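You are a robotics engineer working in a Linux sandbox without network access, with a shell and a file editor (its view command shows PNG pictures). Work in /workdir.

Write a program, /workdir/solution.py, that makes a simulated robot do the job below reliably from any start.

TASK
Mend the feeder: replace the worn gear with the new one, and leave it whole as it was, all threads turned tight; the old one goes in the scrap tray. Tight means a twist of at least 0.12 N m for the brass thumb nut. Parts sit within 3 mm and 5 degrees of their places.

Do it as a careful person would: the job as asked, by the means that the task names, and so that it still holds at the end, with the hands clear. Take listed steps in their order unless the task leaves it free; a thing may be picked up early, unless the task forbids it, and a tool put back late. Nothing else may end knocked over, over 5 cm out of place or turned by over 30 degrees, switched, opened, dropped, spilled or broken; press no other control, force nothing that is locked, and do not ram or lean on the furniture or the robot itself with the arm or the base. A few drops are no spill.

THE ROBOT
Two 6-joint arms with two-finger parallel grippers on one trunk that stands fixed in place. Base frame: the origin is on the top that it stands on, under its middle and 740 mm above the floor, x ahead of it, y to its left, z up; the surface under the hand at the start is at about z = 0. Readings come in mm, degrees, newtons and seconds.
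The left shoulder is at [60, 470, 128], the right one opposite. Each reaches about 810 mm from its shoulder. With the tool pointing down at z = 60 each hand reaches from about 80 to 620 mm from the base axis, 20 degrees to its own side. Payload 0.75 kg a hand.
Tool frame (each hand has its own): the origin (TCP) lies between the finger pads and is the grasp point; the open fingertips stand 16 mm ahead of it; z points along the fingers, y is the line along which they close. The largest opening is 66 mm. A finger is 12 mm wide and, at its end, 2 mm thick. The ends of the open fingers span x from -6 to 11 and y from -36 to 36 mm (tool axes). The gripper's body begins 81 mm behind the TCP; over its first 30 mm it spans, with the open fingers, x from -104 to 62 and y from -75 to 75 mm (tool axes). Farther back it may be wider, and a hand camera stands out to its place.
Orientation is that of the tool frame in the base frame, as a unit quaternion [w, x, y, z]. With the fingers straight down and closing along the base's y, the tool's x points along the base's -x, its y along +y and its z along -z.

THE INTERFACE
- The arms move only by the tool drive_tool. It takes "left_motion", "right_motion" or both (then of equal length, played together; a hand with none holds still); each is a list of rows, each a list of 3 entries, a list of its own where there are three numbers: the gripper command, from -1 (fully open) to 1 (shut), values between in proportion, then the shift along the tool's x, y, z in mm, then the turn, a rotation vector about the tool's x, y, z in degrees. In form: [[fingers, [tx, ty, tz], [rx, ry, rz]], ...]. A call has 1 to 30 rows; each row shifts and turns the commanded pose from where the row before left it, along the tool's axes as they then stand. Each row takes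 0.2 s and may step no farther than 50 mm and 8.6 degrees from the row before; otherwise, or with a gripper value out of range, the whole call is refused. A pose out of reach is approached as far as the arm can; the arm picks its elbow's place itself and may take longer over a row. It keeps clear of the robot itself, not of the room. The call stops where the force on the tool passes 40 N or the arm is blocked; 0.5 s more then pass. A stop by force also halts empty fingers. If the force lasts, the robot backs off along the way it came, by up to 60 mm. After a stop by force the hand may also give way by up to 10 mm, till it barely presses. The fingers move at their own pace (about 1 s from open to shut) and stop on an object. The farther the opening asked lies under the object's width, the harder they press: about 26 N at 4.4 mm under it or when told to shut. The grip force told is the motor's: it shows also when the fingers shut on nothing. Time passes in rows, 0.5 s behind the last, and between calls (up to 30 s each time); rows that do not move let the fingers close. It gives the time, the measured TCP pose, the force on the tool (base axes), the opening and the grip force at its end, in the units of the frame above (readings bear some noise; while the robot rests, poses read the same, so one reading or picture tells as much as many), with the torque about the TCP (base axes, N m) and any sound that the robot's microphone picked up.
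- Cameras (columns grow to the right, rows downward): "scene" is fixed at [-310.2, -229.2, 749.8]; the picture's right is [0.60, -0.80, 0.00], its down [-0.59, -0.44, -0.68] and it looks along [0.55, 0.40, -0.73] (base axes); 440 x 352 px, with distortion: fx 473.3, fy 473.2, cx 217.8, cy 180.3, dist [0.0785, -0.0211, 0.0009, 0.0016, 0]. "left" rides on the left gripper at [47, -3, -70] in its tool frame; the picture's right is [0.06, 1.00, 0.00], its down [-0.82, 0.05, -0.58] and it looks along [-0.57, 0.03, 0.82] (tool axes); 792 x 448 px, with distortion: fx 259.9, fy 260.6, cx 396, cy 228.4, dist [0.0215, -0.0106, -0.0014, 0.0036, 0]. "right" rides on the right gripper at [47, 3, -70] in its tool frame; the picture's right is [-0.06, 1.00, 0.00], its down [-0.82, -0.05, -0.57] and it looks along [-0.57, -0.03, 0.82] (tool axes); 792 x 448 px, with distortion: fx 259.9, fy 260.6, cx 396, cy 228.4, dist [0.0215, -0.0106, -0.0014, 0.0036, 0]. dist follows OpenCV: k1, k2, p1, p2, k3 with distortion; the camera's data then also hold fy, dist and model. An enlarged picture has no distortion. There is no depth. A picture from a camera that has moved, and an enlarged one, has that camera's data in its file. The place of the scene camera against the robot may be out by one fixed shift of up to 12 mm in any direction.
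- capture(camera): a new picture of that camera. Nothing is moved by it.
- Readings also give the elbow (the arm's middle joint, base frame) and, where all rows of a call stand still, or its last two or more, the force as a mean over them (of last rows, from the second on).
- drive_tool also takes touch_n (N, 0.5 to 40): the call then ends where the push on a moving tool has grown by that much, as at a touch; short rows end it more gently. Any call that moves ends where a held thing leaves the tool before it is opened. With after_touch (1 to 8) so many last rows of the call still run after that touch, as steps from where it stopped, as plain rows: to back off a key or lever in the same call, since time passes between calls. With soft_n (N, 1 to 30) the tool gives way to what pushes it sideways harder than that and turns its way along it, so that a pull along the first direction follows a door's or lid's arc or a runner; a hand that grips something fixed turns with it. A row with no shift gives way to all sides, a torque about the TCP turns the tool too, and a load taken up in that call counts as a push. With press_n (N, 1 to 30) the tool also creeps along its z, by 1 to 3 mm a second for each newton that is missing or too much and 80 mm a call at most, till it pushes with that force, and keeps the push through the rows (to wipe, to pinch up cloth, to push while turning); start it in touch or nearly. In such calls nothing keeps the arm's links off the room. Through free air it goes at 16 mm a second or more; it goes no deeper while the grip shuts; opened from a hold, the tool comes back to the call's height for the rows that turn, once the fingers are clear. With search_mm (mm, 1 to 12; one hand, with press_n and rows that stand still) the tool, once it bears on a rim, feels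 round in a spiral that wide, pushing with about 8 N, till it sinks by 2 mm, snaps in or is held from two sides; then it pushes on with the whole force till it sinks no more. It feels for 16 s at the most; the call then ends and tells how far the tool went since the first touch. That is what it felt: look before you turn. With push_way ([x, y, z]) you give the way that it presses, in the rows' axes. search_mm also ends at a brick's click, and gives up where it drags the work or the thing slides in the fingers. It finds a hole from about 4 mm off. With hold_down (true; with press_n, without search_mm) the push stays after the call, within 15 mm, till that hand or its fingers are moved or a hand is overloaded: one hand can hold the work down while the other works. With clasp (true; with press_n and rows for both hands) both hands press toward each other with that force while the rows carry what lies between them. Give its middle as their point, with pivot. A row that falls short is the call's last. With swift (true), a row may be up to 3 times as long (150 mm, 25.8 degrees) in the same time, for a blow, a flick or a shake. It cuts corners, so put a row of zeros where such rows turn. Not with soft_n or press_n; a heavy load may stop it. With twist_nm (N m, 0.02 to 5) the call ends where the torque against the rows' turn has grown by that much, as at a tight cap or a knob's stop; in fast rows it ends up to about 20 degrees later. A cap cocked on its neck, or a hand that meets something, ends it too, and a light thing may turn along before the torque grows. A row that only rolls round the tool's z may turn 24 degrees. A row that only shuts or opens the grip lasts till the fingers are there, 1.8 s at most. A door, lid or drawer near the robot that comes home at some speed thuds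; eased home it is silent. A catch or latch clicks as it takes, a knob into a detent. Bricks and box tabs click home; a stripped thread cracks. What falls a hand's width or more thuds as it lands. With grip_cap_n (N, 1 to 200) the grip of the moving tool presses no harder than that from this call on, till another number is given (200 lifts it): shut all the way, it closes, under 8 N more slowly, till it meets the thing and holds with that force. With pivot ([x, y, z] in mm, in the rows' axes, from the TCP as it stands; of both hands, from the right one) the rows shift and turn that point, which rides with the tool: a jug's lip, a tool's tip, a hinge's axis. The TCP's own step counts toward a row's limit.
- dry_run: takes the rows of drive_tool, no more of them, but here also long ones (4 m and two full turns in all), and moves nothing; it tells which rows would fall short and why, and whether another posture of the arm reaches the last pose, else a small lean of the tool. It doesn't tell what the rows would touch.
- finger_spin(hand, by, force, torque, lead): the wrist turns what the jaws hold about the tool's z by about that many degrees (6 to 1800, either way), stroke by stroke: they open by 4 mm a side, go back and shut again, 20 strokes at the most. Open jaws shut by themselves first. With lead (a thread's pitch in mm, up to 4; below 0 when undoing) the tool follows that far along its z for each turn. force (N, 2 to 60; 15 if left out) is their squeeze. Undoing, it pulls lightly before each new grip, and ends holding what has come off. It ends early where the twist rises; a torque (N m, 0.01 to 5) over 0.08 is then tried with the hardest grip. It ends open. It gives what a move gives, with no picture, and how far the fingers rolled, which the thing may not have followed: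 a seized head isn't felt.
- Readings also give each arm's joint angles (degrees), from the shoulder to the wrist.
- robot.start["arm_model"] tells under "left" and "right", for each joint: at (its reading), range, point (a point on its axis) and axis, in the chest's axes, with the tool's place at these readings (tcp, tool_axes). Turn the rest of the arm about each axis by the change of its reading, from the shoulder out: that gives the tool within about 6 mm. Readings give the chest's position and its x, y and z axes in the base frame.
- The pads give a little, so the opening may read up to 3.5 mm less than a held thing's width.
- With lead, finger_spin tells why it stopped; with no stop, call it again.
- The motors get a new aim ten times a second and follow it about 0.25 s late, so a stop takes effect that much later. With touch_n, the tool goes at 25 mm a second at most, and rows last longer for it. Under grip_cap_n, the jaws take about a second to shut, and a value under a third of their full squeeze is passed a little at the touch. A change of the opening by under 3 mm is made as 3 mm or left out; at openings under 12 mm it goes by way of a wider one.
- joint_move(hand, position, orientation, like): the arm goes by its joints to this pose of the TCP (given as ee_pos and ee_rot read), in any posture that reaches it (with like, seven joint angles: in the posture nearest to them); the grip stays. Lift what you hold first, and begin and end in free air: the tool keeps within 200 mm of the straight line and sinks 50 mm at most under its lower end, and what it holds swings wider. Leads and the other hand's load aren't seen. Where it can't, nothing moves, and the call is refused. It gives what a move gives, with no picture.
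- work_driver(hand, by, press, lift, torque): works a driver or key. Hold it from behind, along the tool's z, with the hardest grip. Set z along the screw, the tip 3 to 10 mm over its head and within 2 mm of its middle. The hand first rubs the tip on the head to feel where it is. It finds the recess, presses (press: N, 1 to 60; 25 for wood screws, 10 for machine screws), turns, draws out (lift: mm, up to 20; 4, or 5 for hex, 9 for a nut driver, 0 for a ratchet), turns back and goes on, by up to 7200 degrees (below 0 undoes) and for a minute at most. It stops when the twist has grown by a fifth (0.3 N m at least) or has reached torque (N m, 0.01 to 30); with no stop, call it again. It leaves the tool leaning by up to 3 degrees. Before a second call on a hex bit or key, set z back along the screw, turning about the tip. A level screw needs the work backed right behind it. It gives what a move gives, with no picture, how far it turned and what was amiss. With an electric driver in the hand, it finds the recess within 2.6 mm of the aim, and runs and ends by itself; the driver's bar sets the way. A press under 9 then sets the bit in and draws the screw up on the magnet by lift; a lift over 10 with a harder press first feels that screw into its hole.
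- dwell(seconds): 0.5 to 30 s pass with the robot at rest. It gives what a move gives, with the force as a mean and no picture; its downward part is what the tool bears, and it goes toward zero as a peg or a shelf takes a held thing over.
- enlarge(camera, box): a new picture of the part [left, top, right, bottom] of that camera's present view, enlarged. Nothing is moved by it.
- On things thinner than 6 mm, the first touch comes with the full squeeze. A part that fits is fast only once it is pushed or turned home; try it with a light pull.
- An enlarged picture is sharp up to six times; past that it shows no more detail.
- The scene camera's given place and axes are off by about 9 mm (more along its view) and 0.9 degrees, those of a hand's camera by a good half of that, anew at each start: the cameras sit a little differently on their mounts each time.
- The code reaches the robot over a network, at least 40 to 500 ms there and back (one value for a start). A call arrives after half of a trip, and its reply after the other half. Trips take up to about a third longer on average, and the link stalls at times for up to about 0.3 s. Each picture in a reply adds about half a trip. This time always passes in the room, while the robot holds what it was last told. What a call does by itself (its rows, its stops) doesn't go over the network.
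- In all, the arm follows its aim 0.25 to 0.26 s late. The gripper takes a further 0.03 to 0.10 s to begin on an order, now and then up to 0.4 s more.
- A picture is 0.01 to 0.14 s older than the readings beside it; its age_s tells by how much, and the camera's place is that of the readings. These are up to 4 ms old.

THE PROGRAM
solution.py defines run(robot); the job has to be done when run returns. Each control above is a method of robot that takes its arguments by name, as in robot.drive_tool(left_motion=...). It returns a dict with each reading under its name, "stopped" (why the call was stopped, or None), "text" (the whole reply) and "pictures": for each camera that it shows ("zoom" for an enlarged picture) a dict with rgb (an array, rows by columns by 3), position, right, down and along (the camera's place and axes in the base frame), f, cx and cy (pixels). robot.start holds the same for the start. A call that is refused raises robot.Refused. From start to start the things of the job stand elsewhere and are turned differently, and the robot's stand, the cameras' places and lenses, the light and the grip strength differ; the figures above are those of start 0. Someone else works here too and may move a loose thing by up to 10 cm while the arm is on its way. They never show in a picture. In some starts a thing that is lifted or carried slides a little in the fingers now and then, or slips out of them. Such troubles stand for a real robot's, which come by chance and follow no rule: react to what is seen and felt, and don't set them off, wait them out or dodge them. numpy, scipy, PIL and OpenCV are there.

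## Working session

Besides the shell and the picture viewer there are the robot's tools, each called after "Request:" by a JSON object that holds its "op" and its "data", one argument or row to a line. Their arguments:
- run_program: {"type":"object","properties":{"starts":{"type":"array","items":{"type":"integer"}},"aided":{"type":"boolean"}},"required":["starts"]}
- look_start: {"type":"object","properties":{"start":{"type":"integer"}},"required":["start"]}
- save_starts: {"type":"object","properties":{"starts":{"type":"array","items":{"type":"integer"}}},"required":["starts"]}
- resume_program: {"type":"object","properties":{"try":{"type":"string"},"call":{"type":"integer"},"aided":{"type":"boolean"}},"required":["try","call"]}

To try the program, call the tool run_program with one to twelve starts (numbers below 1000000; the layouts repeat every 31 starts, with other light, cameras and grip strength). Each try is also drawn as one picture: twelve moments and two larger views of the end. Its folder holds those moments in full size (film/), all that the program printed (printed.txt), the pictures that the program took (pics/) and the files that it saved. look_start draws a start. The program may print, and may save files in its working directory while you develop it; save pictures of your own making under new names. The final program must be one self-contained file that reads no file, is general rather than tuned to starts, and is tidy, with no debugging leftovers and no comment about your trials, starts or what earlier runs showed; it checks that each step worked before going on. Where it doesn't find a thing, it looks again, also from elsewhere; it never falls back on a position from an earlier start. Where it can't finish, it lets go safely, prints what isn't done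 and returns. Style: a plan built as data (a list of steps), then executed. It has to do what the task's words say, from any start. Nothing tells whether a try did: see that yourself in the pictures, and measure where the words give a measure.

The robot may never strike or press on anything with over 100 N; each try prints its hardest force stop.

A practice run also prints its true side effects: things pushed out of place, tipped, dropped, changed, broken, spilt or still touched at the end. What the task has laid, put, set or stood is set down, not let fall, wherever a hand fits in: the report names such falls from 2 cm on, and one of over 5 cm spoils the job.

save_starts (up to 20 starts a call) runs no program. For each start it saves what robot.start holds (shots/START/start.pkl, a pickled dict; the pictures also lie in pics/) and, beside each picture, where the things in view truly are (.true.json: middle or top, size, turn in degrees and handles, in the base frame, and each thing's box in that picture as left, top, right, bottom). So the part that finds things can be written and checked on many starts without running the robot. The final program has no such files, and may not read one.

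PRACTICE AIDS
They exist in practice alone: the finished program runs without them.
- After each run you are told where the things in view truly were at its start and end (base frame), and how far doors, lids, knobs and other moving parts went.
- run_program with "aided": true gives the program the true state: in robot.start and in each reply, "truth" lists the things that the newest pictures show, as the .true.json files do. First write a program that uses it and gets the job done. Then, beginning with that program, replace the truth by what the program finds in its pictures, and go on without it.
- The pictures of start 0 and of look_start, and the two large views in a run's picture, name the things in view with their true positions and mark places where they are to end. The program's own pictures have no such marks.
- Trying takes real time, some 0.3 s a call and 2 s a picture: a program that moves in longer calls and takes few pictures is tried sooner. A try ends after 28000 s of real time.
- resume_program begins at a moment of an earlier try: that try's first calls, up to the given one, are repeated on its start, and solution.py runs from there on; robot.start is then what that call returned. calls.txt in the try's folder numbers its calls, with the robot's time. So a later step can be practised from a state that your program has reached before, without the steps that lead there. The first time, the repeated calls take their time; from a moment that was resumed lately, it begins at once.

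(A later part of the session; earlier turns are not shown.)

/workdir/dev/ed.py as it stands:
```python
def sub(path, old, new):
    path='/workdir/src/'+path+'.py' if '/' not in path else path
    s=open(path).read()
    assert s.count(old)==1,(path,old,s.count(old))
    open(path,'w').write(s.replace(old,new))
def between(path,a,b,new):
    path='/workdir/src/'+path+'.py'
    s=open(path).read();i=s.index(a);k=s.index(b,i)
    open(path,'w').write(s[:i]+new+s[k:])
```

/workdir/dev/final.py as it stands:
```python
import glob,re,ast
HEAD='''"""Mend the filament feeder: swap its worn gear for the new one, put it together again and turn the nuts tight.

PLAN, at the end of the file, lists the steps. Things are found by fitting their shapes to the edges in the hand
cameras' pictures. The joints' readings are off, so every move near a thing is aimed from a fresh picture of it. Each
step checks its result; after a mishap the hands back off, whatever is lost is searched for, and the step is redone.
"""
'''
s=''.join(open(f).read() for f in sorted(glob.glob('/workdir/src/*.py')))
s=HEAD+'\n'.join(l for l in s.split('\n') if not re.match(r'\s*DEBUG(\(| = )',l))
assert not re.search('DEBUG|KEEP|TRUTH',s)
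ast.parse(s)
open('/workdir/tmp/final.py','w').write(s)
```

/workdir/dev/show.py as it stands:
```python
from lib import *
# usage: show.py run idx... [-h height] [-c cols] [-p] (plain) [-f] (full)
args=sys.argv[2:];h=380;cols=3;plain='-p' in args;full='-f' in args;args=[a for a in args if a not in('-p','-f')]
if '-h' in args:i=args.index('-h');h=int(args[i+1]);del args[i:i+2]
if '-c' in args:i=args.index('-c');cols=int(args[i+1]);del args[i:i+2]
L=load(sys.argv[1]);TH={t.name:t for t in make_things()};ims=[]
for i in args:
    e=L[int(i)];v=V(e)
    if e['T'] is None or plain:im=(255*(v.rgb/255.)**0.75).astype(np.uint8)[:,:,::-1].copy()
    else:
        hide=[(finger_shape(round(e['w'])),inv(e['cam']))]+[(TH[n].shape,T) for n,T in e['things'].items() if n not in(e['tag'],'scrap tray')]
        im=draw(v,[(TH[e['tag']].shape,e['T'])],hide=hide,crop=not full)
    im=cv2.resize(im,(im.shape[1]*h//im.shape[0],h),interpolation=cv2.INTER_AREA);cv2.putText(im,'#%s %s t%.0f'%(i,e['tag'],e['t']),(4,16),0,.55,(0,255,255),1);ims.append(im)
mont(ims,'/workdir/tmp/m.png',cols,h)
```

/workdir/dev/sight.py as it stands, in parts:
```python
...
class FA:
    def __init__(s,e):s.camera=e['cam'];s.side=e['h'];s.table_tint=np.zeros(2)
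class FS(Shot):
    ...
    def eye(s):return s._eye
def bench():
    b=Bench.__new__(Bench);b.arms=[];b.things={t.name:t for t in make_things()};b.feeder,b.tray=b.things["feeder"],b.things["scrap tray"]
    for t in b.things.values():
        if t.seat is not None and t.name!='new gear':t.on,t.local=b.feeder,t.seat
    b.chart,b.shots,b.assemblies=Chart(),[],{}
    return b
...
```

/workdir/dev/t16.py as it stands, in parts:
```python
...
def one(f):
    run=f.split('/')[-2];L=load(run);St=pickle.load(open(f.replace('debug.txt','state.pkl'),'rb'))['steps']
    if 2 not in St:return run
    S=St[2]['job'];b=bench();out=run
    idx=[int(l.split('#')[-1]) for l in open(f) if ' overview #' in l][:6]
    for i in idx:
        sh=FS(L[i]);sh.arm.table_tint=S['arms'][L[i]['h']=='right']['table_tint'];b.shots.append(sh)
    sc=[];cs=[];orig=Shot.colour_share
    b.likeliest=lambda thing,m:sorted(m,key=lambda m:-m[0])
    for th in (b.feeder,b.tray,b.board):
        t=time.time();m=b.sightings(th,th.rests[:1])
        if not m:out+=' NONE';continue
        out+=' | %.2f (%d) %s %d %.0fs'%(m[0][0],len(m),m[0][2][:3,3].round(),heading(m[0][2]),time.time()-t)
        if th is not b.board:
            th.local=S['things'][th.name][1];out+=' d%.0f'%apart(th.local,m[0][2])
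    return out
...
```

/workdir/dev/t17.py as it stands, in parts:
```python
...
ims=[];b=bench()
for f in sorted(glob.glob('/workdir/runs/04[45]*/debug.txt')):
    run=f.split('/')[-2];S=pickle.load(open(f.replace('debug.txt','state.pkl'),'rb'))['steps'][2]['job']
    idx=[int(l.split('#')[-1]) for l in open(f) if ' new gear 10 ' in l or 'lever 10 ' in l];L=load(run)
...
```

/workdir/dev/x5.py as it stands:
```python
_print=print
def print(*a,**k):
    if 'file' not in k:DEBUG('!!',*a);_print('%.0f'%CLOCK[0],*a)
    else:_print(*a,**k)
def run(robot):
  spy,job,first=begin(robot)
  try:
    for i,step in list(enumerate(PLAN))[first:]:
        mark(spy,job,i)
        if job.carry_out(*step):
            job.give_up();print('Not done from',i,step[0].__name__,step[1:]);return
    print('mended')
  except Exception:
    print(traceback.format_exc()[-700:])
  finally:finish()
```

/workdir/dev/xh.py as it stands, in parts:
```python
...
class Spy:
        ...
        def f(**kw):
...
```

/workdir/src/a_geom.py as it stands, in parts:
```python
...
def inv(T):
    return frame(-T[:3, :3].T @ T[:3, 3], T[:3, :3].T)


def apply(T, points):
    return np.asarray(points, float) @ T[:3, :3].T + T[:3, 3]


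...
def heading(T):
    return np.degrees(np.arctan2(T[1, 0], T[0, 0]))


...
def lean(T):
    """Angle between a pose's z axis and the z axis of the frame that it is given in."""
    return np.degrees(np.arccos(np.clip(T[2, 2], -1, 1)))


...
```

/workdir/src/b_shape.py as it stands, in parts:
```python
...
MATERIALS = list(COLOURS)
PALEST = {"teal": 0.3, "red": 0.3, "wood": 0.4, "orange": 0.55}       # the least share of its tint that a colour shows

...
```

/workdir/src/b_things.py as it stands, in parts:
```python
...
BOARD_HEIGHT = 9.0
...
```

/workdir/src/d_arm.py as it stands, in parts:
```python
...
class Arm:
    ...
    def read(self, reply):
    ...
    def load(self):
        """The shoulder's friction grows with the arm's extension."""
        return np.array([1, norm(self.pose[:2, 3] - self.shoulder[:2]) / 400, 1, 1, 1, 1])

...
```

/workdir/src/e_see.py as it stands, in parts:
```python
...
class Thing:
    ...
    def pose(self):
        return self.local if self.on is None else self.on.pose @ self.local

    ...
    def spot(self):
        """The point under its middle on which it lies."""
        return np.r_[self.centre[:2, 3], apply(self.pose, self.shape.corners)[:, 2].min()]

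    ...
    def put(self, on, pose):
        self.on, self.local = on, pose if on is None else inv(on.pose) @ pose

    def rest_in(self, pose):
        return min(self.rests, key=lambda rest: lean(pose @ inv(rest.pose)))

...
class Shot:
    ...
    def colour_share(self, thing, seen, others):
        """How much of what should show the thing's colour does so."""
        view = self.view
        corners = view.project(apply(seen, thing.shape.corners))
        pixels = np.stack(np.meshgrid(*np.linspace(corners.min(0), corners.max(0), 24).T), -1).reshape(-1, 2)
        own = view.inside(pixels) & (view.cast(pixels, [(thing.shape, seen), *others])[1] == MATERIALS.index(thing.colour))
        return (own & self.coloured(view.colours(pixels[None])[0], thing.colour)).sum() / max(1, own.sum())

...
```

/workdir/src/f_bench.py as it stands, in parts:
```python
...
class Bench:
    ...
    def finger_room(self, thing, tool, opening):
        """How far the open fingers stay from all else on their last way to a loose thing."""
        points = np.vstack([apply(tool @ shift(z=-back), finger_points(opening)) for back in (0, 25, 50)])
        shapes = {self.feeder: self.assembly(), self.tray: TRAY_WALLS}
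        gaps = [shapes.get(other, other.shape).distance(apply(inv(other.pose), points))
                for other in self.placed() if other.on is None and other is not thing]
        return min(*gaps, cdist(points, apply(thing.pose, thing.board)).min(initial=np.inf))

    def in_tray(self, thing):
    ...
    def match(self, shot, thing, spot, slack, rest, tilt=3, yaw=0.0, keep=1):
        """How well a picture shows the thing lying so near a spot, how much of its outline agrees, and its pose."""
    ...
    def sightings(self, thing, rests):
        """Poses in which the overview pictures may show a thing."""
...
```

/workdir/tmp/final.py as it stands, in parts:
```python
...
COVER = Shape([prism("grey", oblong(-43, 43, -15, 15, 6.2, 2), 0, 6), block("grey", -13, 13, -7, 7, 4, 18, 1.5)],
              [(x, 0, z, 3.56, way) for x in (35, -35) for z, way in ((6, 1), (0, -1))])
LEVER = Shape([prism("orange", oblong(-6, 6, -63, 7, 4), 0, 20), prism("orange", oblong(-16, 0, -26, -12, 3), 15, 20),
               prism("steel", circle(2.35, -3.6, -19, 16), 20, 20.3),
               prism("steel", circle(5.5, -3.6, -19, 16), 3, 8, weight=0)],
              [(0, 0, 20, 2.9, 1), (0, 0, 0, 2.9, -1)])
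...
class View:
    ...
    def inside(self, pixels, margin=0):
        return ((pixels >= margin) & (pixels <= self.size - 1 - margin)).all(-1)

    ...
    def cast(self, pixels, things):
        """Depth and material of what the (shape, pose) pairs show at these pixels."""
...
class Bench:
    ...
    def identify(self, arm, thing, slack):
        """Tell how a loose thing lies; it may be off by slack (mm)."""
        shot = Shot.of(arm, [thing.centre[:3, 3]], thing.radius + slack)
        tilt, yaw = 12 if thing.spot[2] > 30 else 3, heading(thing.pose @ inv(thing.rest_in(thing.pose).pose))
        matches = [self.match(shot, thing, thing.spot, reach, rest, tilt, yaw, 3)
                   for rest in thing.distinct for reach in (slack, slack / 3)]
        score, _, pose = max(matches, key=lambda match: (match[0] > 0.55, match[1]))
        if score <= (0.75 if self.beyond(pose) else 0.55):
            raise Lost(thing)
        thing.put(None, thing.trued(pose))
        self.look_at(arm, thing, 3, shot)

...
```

View /workdir/tmp/m.png

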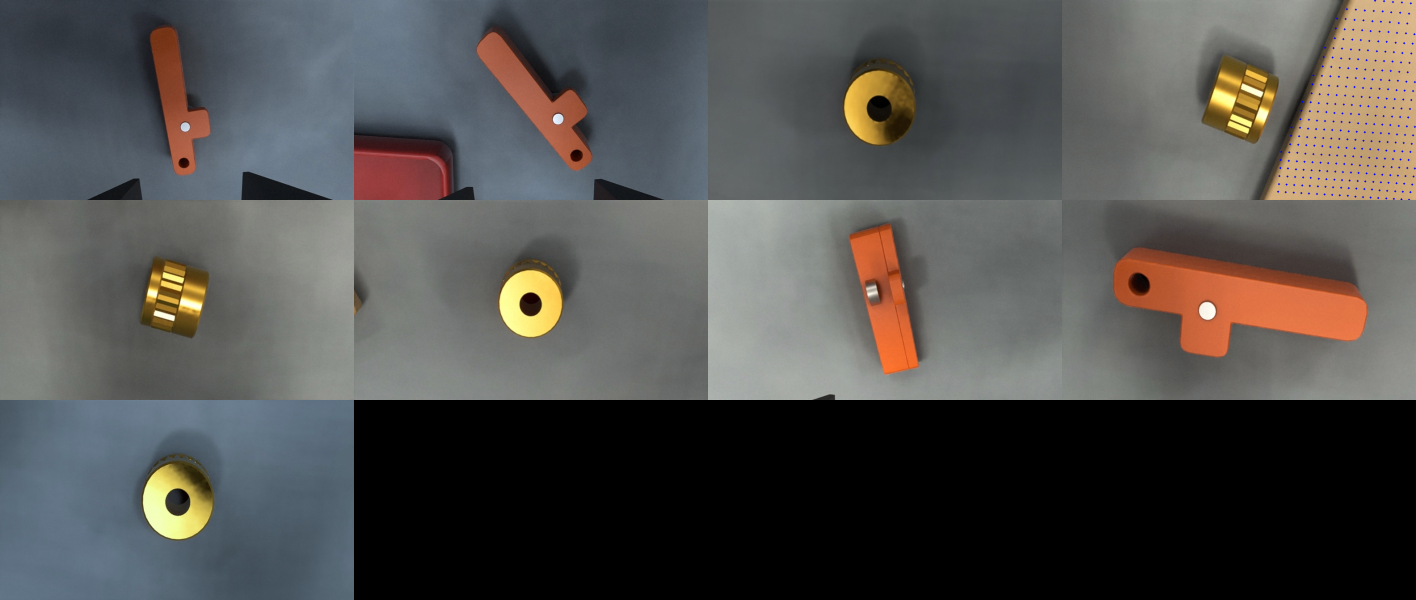

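```bash
cd /workdir; PYTHONPATH=dev python3 - <<'E'
from ed import *
sub('f_bench','''        return min(*gaps, cdist(points, apply(thing.pose, thing.board)).min(initial=np.inf))
''','''        low = points[points[:, 2] < thing.spot[2] + BOARD_HEIGHT + 2]
        board = cdist(low[:, :2], apply(thing.pose, thing.board)[:, :2]).min(1, initial=np.inf)
        return min(*gaps, board.min(initial=np.inf) - 0.3 * (board < 1.5).sum())
''')
sub('b_shape','"teal": 0.3','"teal": 0.25')
sub('e_see','''        own = view.inside(pixels) & (view.cast(pixels, [(thing.shape, seen), *others])[1] == MATERIALS.index(thing.colour))
''','''        own = view.cast(pixels, [(thing.shape, seen), *others])[1] == MATERIALS.index(thing.colour)
        own &= view.inside(pixels)
''')
E
cat > dev/t18.py <<'E'
from sight import *
import sight
run='045_start85';f=f'/workdir/runs/{run}/debug.txt';L=load(run);S=pickle.load(open(f.replace('debug.txt','state.pkl'),'rb'))['steps'][7]['job']
idx=[int(l.split('#')[-1]) for l in open(f) if ' overview #' in l]
b=bench()
for n,(on,l) in S['things'].items():b.things[n].on=b.things.get(on);b.things[n].local=l
b.chart.low=S['above'];th=b.things['lever'];th.on=th.local=None
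def fs(i):
    sh=FS(L[i]);sh.arm.table_tint=S['arms'][L[i]['h']=='right']['table_tint'];return sh
for k in (1,2,3):
    b.shots=[fs(i) for i in idx[6*k:6*k+6]];b.likeliest=lambda thing,m:sorted(m,key=lambda m:-m[0])[:3]
    for rests in (th.rests[:1],th.distinct[1:]):print(k,[(round(m[0],2),m[2][:3,3].round().tolist(),round(lean(m[2]))) for m in b.sightings(th,rests)])
for i in (264,294,303):
    sh=fs(i);th.put(None,sh.eye@L[i]['T'])
    for tilt in (3,8):
        m=[b.match(sh,th,th.spot,r,rest,tilt,0,3) for rest in th.distinct for r in (36,12)];s=max(m,key=lambda m:(m[0]>0.55,m[1]));print(i,tilt,np.array([x[0] for x in m]),s[1],s[2][:3,3],lean(s[2]))
E
cd dev; python3 t18.py; python3 show.py 045_start85 303 305 306 307 -c 4 -h 260
```

```text
1 [(np.float64(0.58), [230.0, 179.0, -1.0], 0), (np.float64(0.49), [192.0, 229.0, 5.0], 1), (np.float64(0.43), [239.0, 192.0, 1.0], 0)]
1 [(np.float64(0.81), [231.0, 179.0, 19.0], 179), (np.float64(0.81), [215.0, 179.0, 6.0], 57), (np.float64(0.75), [233.0, 186.0, 19.0], 179)]
2 [(np.float64(0.57), [197.0, 225.0, 5.0], 0), (np.float64(0.56), [199.0, 233.0, 1.0], 2), (np.float64(0.46), [190.0, 228.0, 5.0], 1)]
2 [(np.float64(0.8), [229.0, 185.0, 19.0], 177), (np.float64(0.79), [213.0, 178.0, 7.0], 57), (np.float64(0.74), [229.0, 179.0, 24.0], 179)]
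3 [(np.float64(0.53), [196.0, 232.0, 1.0], 1), (np.float64(0.52), [231.0, 182.0, -1.0], 0), (np.float64(0.49), [204.0, 235.0, -1.0], 0)]
3 [(np.float64(0.83), [235.0, 178.0, 11.0], 179), (np.float64(0.73), [225.0, 184.0, 20.0], 179), (np.float64(0.73), [303.0, -82.0, 6.0], 90)]
264 3 [0.   0.   0.02 0.   0.03 0.   0.   0.  ] -177.38847062459536 [180.66 156.47  11.46] 89.55387451067334
264 8 [0.   0.   0.03 0.   0.   0.   0.   0.  ] -183.30686764375275 [180.23 170.6    8.53] 90.38475908394524
294 3 [0.   0.   0.02 0.   0.03 0.   0.05 0.  ] -174.60353905010464 [181.81 155.74   7.73] 89.83101886283522
294 8 [0.   0.   0.03 0.   0.03 0.   0.04 0.  ] -174.64689070799852 [181.74 155.75   8.05] 89.64051090967361
303 3 [0.63 0.63 0.42 0.42 0.05 0.41 0.79 0.79] 109.00044041474649 [230.   176.12  26.27] 178.84602538744943
303 8 [0.6  0.6  0.42 0.42 0.05 0.4  0.92 0.92] 127.17506702963715 [231.2  174.71  21.61] 170.29562339314228
```

View /workdir/tmp/m.png

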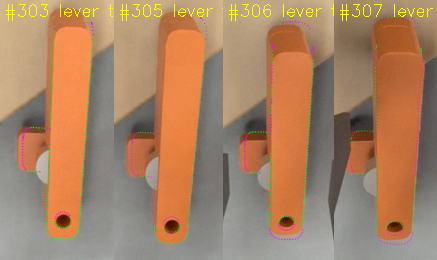

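```bash
cd /workdir; cat > dev/t19.py <<'E'
from sight import *
b=bench()
for f in sorted(glob.glob('/workdir/runs/035*/debug.txt')+glob.glob('/workdir/runs/04*/debug.txt')):
    lines=open(f).read().split('\n');idx=[int(l.split('#')[-1])-1 for l in lines if ' lever 3 ' in l or ' cover 3 ' in l][:3]
    if not idx:continue
    run=f.split('/')[-2];L=load(run);S=pickle.load(open(f.replace('debug.txt','state.pkl'),'rb'))['steps'][2]['job']
    for i in idx:
        e=L[i];sh=FS(e);sh.arm.table_tint=S['arms'][e['h']=='right'].get('table_tint',np.zeros(2));th=b.things[e['tag']]
        for t in b.things.values():t.on=None;t.local=sh.eye@e['things'][t.name] if t.name in e['things'] and t.name!=th.name else None
        th.put(None,sh.eye@e['T']);out=f'{run} {i} {th.name} z{th.spot[2]:.0f}';yaw=heading(th.pose@inv(th.rest_in(th.pose).pose))
        for tilt in (3,8):
            m=[b.match(sh,th,th.spot,12,rest,tilt,yaw,3) for rest in th.distinct];s=max(m,key=lambda m:(m[0]>0.55,m[1]));r=th.rest_in(s[2]);out+=' | %.2f rest %d off %.1f'%(s[0],r.angle,lean(s[2]@inv(r.pose)))
        print(out,flush=True)
E
cd dev; timeout 560 python3 t19.py
```

```text
041_start62 126 lever z0 | 0.97 rest 0 off 0.4 | 0.98 rest 0 off 0.4
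041_start62 134 lever z-3 | 1.00 rest 0 off 1.6 | 0.99 rest 0 off 1.5
041_start67 98 lever z-0 | 0.94 rest 0 off 0.8 | 0.96 rest 0 off 2.7
043_start63 119 cover z-6 | 0.99 rest 0 off 2.9 | 0.98 rest 0 off 3.7
044_start73 114 cover z-5 | 0.97 rest 0 off 2.1 | 0.97 rest 0 off 2.4
044_start75 123 lever z2 | 0.91 rest 0 off 0.3 | 0.91 rest 0 off 1.2
044_start75 129 lever z-1 | 0.93 rest 0 off 0.8 | 0.92 rest 0 off 3.5
045_start85 114 lever z85 | 0.00 rest 0 off 0.2 | 0.00 rest 0 off 1.5
045_start85 182 lever z3 | 0.00 rest 90 off 0.1 | 0.00 rest 90 off 0.5
045_start85 303 lever z4 | 0.79 rest 180 off 1.2 | 0.92 rest 180 off 9.8
045_start94 79 cover z-6 | 0.99 rest 0 off 3.9 | 0.99 rest 0 off 4.8
```

```bash
cd /workdir; PYTHONPATH=dev python3 - <<'E'
from ed import *
sub('f_bench','''        tilt, yaw = 12 if thing.spot[2] > 30 else 3, heading(thing.pose @ inv(thing.rest_in(thing.pose).pose))
''','''        tilt = 12 if thing.spot[2] > 30 else 8 if thing.shape in (LEVER, COVER) else 3      # it may lean on something
        yaw = heading(thing.pose @ inv(thing.rest_in(thing.pose).pose))
''')
E
python3 dev/final.py; python3 dev/lint.py tmp/final.py; python3 dev/build.py dev/xh.py dev/x5.py; cp -r src tmp/src_ctx9b
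```

```text
undefined names []
unused defs []
unused names ['_']
attrs set, never read []
attrs unknown ['Refused', 'drive_tool', 'enlarge']
long []
```

Request:
{"op": "run_program", "data": {
  "starts": [85,96]
}}

```text
start 85: the program ran to its end; ended at 1197 s after 711 calls; force stops 0; side effects: none; picture: runs/046_start85/film.png
truly, at the start (base frame, mm): filament feeder middle [211.0, 14.0, 46.0], turned -93.0 degrees; new gear middle [79.0, 273.0, 8.0], turned -111.0 degrees; idler lever middle [202.0, -1.0, 68.0], turned -93.0 degrees; feeder cover middle [211.0, 14.0, 89.0], turned -93.0 degrees; brass thumb nut middle [214.0, 49.0, 93.0], turned -93.0 degrees; brass thumb nut middle [209.0, -21.0, 93.0], turned -93.0 degrees; scrap tray top [192.0, -247.0, 4.0], turned -121.0 degrees; feeder leaflet middle [409.0, 65.0, 133.0], turned -97.0 degrees; scrap tray middle [192.0, -247.0, 11.0], turned -121.0 degrees; spares board middle [153.0, 244.0, 8.0], turned -112.0 degrees
truly, at the end (base frame, mm): filament feeder middle [211.0, 20.0, 46.0], turned -93.0 degrees; idler lever middle [201.0, 6.0, 68.0], turned -93.0 degrees; feeder cover middle [211.0, 19.0, 89.0], turned -93.0 degrees; brass thumb nut middle [213.0, 55.0, 93.0], turned 9.0 degrees; brass thumb nut middle [209.0, -15.0, 93.0], turned 2.0 degrees; worn gear middle [189.0, -252.0, 11.0], turned -30.0 degrees; scrap tray top [192.0, -247.0, 4.0], turned -121.0 degrees; scrap tray middle [192.0, -247.0, 11.0], turned -121.0 degrees; spares board middle [153.0, 244.0, 8.0], turned -112.0 degrees
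1197 mended

start 96: the program ran to its end; ended at 1145 s after 717 calls; force stops 0; side effects: none; picture: runs/046_start96/film.png
truly, at the start (base frame, mm): filament feeder middle [214.0, 43.0, 46.0], turned -59.0 degrees; new gear middle [121.0, 252.0, 16.0], turned -144.0 degrees; idler lever middle [214.0, 26.0, 68.0], turned -59.0 degrees; feeder cover middle [214.0, 43.0, 89.0], turned -59.0 degrees; brass thumb nut middle [196.0, 73.0, 93.0], turned -59.0 degrees; brass thumb nut middle [232.0, 13.0, 93.0], turned -59.0 degrees; worn gear middle [214.0, 43.0, 65.0], turned -59.0 degrees; scrap tray top [132.0, -117.0, 4.0], turned -70.0 degrees; feeder leaflet middle [415.0, 98.0, 133.0], turned -94.0 degrees; scrap tray middle [132.0, -117.0, 11.0], turned -70.0 degrees; spares board middle [157.0, 272.0, 8.0], turned -118.0 degrees
truly, at the end (base frame, mm): filament feeder middle [213.0, 45.0, 46.0], turned -60.0 degrees; new gear middle [213.0, 45.0, 65.0], turned 157.0 degrees; idler lever middle [212.0, 28.0, 68.0], turned -60.0 degrees; feeder cover middle [212.0, 46.0, 89.0], turned -60.0 degrees; brass thumb nut middle [196.0, 76.0, 93.0], turned 35.0 degrees; brass thumb nut middle [230.0, 15.0, 93.0], turned 22.0 degrees; worn gear middle [132.0, -119.0, 11.0], turned -8.0 degrees; scrap tray top [132.0, -117.0, 4.0], turned -70.0 degrees; spares board middle [157.0, 272.0, 8.0], turned -118.0 degrees; scrap tray middle [132.0, -117.0, 11.0], turned -70.0 degrees; feeder leaflet middle [415.0, 98.0, 133.0], turned -94.0 degrees
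1145 mended
```

```bash
cd /workdir; for r in 045_start91 045_start94; do grep -B9 -A16 "slipped" runs/$r/debug.txt | grep -v "overview\|    pull\|    lower" | sed 's/identify \([a-z ]*\)\[[^]]*\]/identify \1/' | cut -c1-170; echo; done; grep -h -A1 "take lever" runs/04[3-6]*/debug.txt | grep opening | awk '{print $3}' | sort | uniq -c; grep -l slipped runs/0[2-4]*/debug.txt | tr '\n' ' '
```

```text
391   feeder 0.00 0.95 [-0.78 -0.67 -0.86 -0.32  0.17 -0.17] at [227.41 121.57  -0.85] #54
391   in hand second nut 0.81 [-0.57  0.05 -0.18  0.05  1.53 -0.  ] #55
391   pulled [   0.     -0.23   10.19    3.34    1.43 -167.26] -2.60 
398   in hand second nut 0.83 [-0.03 -0.01  0.09 -0.09 -0.64  0.  ] #56
400 == step 5 set_aside ('second nut',) call 193
400   place second nut 5.58 (array([120., 180.]), np.float64(-90.00000000000001))
408     TEXT heard: thud | stopped in row 28 (left hand): the held thing left the tool; the commanded pose is now the measured one
408     STOPPED stopped in row 28 (left hand): the held thing left the tool; the commanded pose is now the measured one [119.28 177.68 156.34]
408 !! Trouble: the second nut slipped out of the fingers.
439   sighting second nut 0.93 [164.73 164.11  -2.72] 1.12 1.77
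439   sighting second nut 0.61 [393.84 170.28   0.66] 0.06 0.25
439   sighting second nut 0.58 [340.36 -19.51   0.12] -0.04 0.17
454   identify second nut  [165.86 163.19  -4.5 ] 1.24 #63
454   second nut 3 0.81 [ 0.12 -0.21 -0.29  0.65  0.07  1.43] at [165.97 162.98  -4.79] #64
459   second nut 10 0.84 [-0.43 -0.06  0.16  0.59 -0.12  1.5 ] at [165.54 162.92  -4.63] #65
459   mark 32.65
463 == step 6 set_aside ('cover',) call 216
463   grip cost 3.94 slant 0.01 rest 0 to False room 3.40
467   feeder 25 0.98 [-0.19  1.68  0.54  0.51  0.2   0.3 ] at [230.65 120.     0.54] #66

508   take cover [ 0.19 -0.68 -0.95  0.44 -0.1   0.05] -3.50
510   opening 12.70
514   in hand cover 0.82 [-0.33 -0.06 -0.21 -0.03  0.14 -0.16] #70
514   place cover 10.19 (array([ 204., -228.]), np.float64(-90.00000000000001))
519     TEXT heard: thud
519   room 22.40 #71
519   in hand cover 0.12 [ 0.47 -0.03  0.34  0.02  0.39 -0.08] #72
522     TEXT stopped in row 1 (right hand): the held thing left the tool; the commanded pose is now the measured one
522     STOPPED stopped in row 1 (right hand): the held thing left the tool; the commanded pose is now the measured one [ 203.52 -225.32  103.05]
522 !! Trouble: the cover slipped out of the fingers.
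560   sighting cover 0.98 [ 205.92 -241.04   -6.42] 99.05 0.58
560   sighting cover 0.65 [301.03 -59.26  10.14] 86.71 1.63
560   sighting cover 0.64 [268.15 -37.8   -3.37] 94.82 0.44
560   sighting cover 0.61 [259.87 -97.41   2.85] 86.11 0.11
560   sighting cover 0.60 [ 261.05 -125.39   -0.25] 86.31 0.06
560   sighting cover 0.55 [246.03 245.71   0.7 ] 94.77 0.11
572   identify cover  [ 204.42 -226.39   -3.51] 3.92 #79
572   cover 3 0.99 [-0.01  0.11  0.05 -0.85 -1.34  0.01] at [ 204.31 -226.42   -3.46] #80
577   cover 10 0.96 [-0.92  1.43  2.03 -0.4  -0.33 -0.12] at [ 203.02 -227.61   -1.48] #81
577   mark 6.54

      1 10.10
      1 10.90
      1 11.00
     12 11.10
     35 11.20
      1 11.30
      6 11.40
      2 11.50
runs/029_start49/debug.txt runs/031_start44/debug.txt runs/031_start57/debug.txt runs/033_start23/debug.txt runs/035_start0/debug.txt runs/035_start1/debug.txt runs/035_start2/debug.txt runs/035_start3/debug.txt runs/035_start4/debug.txt runs/035_start5/debug.txt runs/045_start85/debug.txt runs/045_start91/debug.txt runs/045_start94/debug.txt 
```

```bash
cd /workdir/dev; awk '$1>=478 && $1<=506' ../runs/045_start85/debug.txt | cut -c1-150; awk '{t=substr($2,2)+0} t>=494 && t<=510' ../runs/045_start85/trace.txt | cut -c1-190; i=$(grep -m1 "in hand lever" ../runs/046_start85/debug.txt | sed 's/.*#//'); python3 show.py 046_start85 $i -f -p -h 400; cp ../tmp/m.png ../tmp/m1.png;  python3 show.py 045_start85 68 -f -p -h 400; python3 -c "
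import cv2,numpy as np
cv2.imwrite('/workdir/tmp/m.png',np.hstack([cv2.imread('/workdir/tmp/m.png'),cv2.imread('/workdir/tmp/m1.png')]))"
```

```text
478   feeder 25 0.92 [-8.31 -2.75  0.96  0.52  0.39 -2.58] at [201.84  19.28   0.96] #66
485   feeder 0 0.92 [ 0.23 -0.2  -0.56 -0.18  0.02 -0.13] at [199.02  16.94  -0.56] #67
500   take lever [ 0.89 -0.18 -0.04 -0.17  0.1   0.55] 6.70
502   opening 10.10
506   in hand lever 0.92 [-0.28  0.07 -0.2   0.07 -0.6   2.16] #68
506   place lever 5.69 (array([ 216., -120.]), np.float64(150.0))
255 t494.0 r n2 g0.30 [1.4, 0.2, 0.1, 0.0, 0.1, -0.0] p[222.7, -3.3, 83.8] q[72.1, 29.5, 75.2, -3.5, 74.0, -102.8] F[0.0, 4.9, 10.9] T[-0.43, 0.13, -0.07] w23.8/1 
256 t495.2 r n2 g0.30 [1.5, 0.4, 0.1, -0.0, 0.1, 0.0] p[222.7, -3.3, 83.8] q[72.1, 29.5, 75.3, -3.4, 73.9, -102.9] F[0.2, 7.1, 11.7] T[-0.43, 0.12, -0.05] w23.8/2 
257 t496.5 r n2 g0.30 [1.5, 0.4, 0.0, -0.1, 0.2, 0.2] p[222.7, -3.4, 83.9] q[72.1, 29.5, 75.3, -3.4, 73.9, -103.0] F[-1.3, 4.9, 10.2] T[-0.37, 0.09, -0.09] w23.5/1 
258 t497.8 r n2 g0.30 [1.2, 0.1, 0.0, 0.0, 0.1, 0.4] p[222.7, -3.4, 83.8] q[72.1, 29.5, 75.3, -3.3, 73.9, -103.0] F[-1.1, 7.4, 10.6] T[-0.37, 0.32, -0.05] w23.5/1 
259 t499.1 r n2 g0.30 [1.2, 0.2, 0.0, 0.0, 0.2, 0.2] p[222.7, -3.4, 83.9] q[72.1, 29.4, 75.4, -3.3, 73.8, -102.9] F[-0.8, 8.1, 10.7] T[-0.37, 0.27, -0.07] w23.5/1 
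260 t500.4 r n2 g0.30 [1.2, 0.1, 0.0, -0.0, 0.2, 0.1] p[222.9, -3.5, 84.0] q[72.1, 29.4, 75.4, -3.6, 73.8, -102.2] F[-3.3, 1.0, 6.7] T[0.07, 0.18, -0.08] w23.5/1 
261 t501.6 r n1 g1.00 [0.0, 0.0, 0.0, 0.0, 0.0, 0.0] p[236.4, -6.1, 83.5] q[70.8, 29.5, 75.5, -4.2, 73.0, -102.5] F[1.1, 0.8, 3.6] T[0.2, 0.03, 0.0] w10.1/32 
262 t504.5 r n10 g1.00 [3.8, -3.7, -42.8, 1.9, 0.5, 0.2] p[236.2, -8.0, 107.4] q[70.8, 28.5, 72.3, -4.2, 78.1, -102.7] F[-0.4, 1.0, -6.6] T[0.21, -0.14, 0.03] w10.1/33 
263 t505.9 r n3 g1.00 [0.9, 1.2, -20.0, -0.4, -0.1, 0.1] p[235.7, -9.2, 128.5] q[70.8, 27.7, 69.7, -4.2, 81.7, -102.9] F[-0.3, -0.2, -4.5] T[0.2, -0.13, 0.03] w10.1/33 
265 t509.2 r n20 g1.00 [85.5, 68.1, 45.4, -0.2, 1.1, 110.8] p[233.4, -27.9, 164.5] q[70.2, 22.6, 70.9, -3.8, 85.1, -85.3] F[-2.0, -3.5, -2.5] T[0.23, 0.01, 0.01] w0.0/24 stopped in row 5 (ri
```

View /workdir/tmp/m.png

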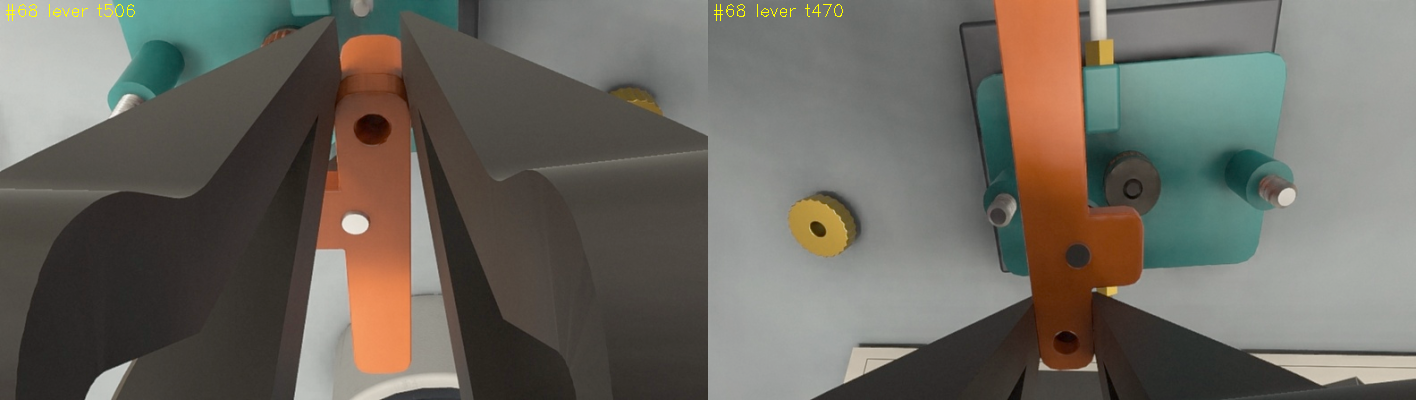

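```bash
cd /workdir && wc -l src/*.py && cat src/b_things.py
```

```text
    85 src/a_geom.py
   139 src/b_shape.py
    84 src/b_things.py
   198 src/c_view.py
   278 src/d_arm.py
   283 src/e_see.py
   417 src/f_bench.py
   522 src/g_job.py
  2006 total


# The feeder's frame: origin on the table under the shaft, x along the cover towards the lever.
# A part's frame: origin at the foot of its bore (the cover: between its bores), axes as when fitted.

def feeder_shape():
    solids = [block("black", -55.3, 55.3, -45.25, 45.25, 0, 10.4, 1.5, foot=False),
              prism("teal", oblong(-43, 43, -29, 29, 6), 52, 58),
              block("teal", -29, 29, -15, 15, 14, 52, weight=0),
              block("teal", -47, 47, -15, 15, 10, 14, weight=0),
              block("teal", 28, 34, -25, -17, 58, 66.5, weight=0)]
    for x, y, top in ((0, 0, 72.1), (20, 19, 77.3)):
        solids += [prism("teal", circle(2.5, x, y, 8), 58, top - 1, weight=0),
                   prism("steel", circle(1.8, x, y, 16), top - 0.2, top)]
    for side in (1, -1):
        outward = shift(8, 0, 63.4) @ turn(x=-90 * side)
        solids += [block("teal", 3.2, 12.4, *sorted([12.5 * side, 29 * side]), 58, 67.8, 0.7),
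                   prism("brass", circle(4, n=6), 29, 33, outward, weight=0),
                   prism("white", circle(1.8, n=16), 33, 43.1, outward),
                   prism("teal", circle(6, 35 * side), 58, 80.2, crease=True),
                   prism("steel", circle(3, 35 * side, n=16), 80, 90.5),
                   cone("steel", 3, 2.05, 90.5, 92.4, 35 * side, crease=True)]
    return Shape(solids)


@lru_cache
def finger_shape(opening):
    """The ends of both fingers in the tool's frame."""
    root = np.array([[17.25, 22.1, -30], [-12.35, 22.1, -30], [-18.45, 4.5, -30], [17.25, 4.5, -30]])
    tip = np.array([[8.05, 1.8, 16.1], [-1.85, 1.8, 16.1], [-1.85, 0, 16.1], [8.05, 0, 16.1]])
    root, tip = root + [0, opening / 2, 0], tip + [0, opening / 2, 0]
    return Shape([Solid("finger", root, tip, foot=False),
                  Solid("finger", (root * [1, -1, 1])[::-1], (tip * [1, -1, 1])[::-1], foot=False)], spacing=0.6)


@lru_cache
def finger_points(opening):
    """Points all over both fingers in the tool's frame."""
    heights = [-81, -30, 16.1]
    bounds = [[-25, -18.5, -1.9], [25, 17.3, 8.1], [4.5, 4.5, 0], [42, 22.1, 1.8]]
    rims = [rim(*(np.interp(z, heights, bound) for bound in bounds), z, 6) for z in np.arange(16.1, -81, -5)]
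    points = np.vstack(rims) + [0, opening / 2, 0]
    return np.vstack([points, points * [1, -1, 1]])


BODY = np.vstack([rim(-35, 35, -75, 75, -81), rim(-104, 62, -25, 25, -81), rim(35, 62, -21, 21, -60),
                  rim(-35, 35, -35, 35, -200)])
HAND = np.vstack([BODY, rim(-19, 17, -38, 38, -30)])


def nut_shape(wheel):
    return Shape(wheel + [prism("brass", circle(7.4), 0, 5, crease=True)],
                 [(0, 0, 14, 3.3, 1), (0, 0, 0, 3.95, -1)], spacing=0.5)


def gear_shape(material):
    return Shape([cone(material, 8.0, 7.65, 0, 14, n=32, crease=True)],
                 [(0, 0, 14, 2.7, 1), (0, 0, 0, 2.7, -1)], spacing=0.5)


FEEDER = feeder_shape()
TRAY = Shape([prism("red", oblong(-55, 55, -45, 45, 8), 0, 22)], spacing=2)
TRAY_WALLS = Shape([block("red", *sides, 0, 22) for sides in
                    ((-55, -49, -43, 43), (49, 55, -43, 43), (-53, 53, -45, -39), (-53, 53, 39, 45))], spacing=10)
BOARD_HEIGHT = 9.0
NUT = nut_shape([prism("brass", circle(12.1), 5, 14, crease=True)])
FLUTED_NUT = nut_shape([prism("brass", circle(12.45, n=6), 5, 14, turn(z=15 * k), crease=True) for k in range(4)])
COVER = Shape([prism("grey", oblong(-43, 43, -15, 15, 6.2, 2), 0, 6), block("grey", -13, 13, -7, 7, 4, 18, 1.5)],
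              [(x, 0, z, 3.56, way) for x in (35, -35) for z, way in ((6, 1), (0, -1))])
LEVER = Shape([prism("orange", oblong(-6, 6, -63, 7, 4), 0, 20), prism("orange", oblong(-16, 0, -26, -12, 3), 15, 20),
               prism("steel", circle(2.35, -3.6, -19, 16), 20, 20.3),
               prism("steel", circle(5.5, -3.6, -19, 16), 3, 8, weight=0)],
              [(0, 0, 20, 2.9, 1), (0, 0, 0, 2.9, -1)])

# Some parts have much the same outline either way up. Each mark gives the height about which the part flips, the end
# that bears the mark (1 top, -1 foot, 0 neither), and how many times more the brightness ripples along its first lines
# than along its second.
ARC = circle(7.8, n=240)[np.arange(-37, 37)]
TEETH = (7, 0, 1, [np.c_[ARC, np.full(len(ARC), z)] for z in (3.5, 4.25, 5)],
         [np.c_[ARC, np.full(len(ARC), z)] for z in (9, 9.75, 10.5)])
BOSS = (9.5, -1, 5, [np.linspace((x, 5.4 * side, 0), (x, 8.8 * side, 0), 25) for x in (-1, 0, 1) for side in (1, -1)],
        [np.linspace((-1.7, y * side, 0), (1.7, y * side, 0), 25) for y in (5.3, 5.8, 9) for side in (1, -1)])
KNOB = (3, 1, 2.5, [np.linspace((x, -11, 17), (x, 11, 17), 60) for x in (-8, -4, 0, 4, 8)],
        [np.linspace((x, -11, 6), (x, 11, 6), 60) for x in (-25, -23, 23, 25)])
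```

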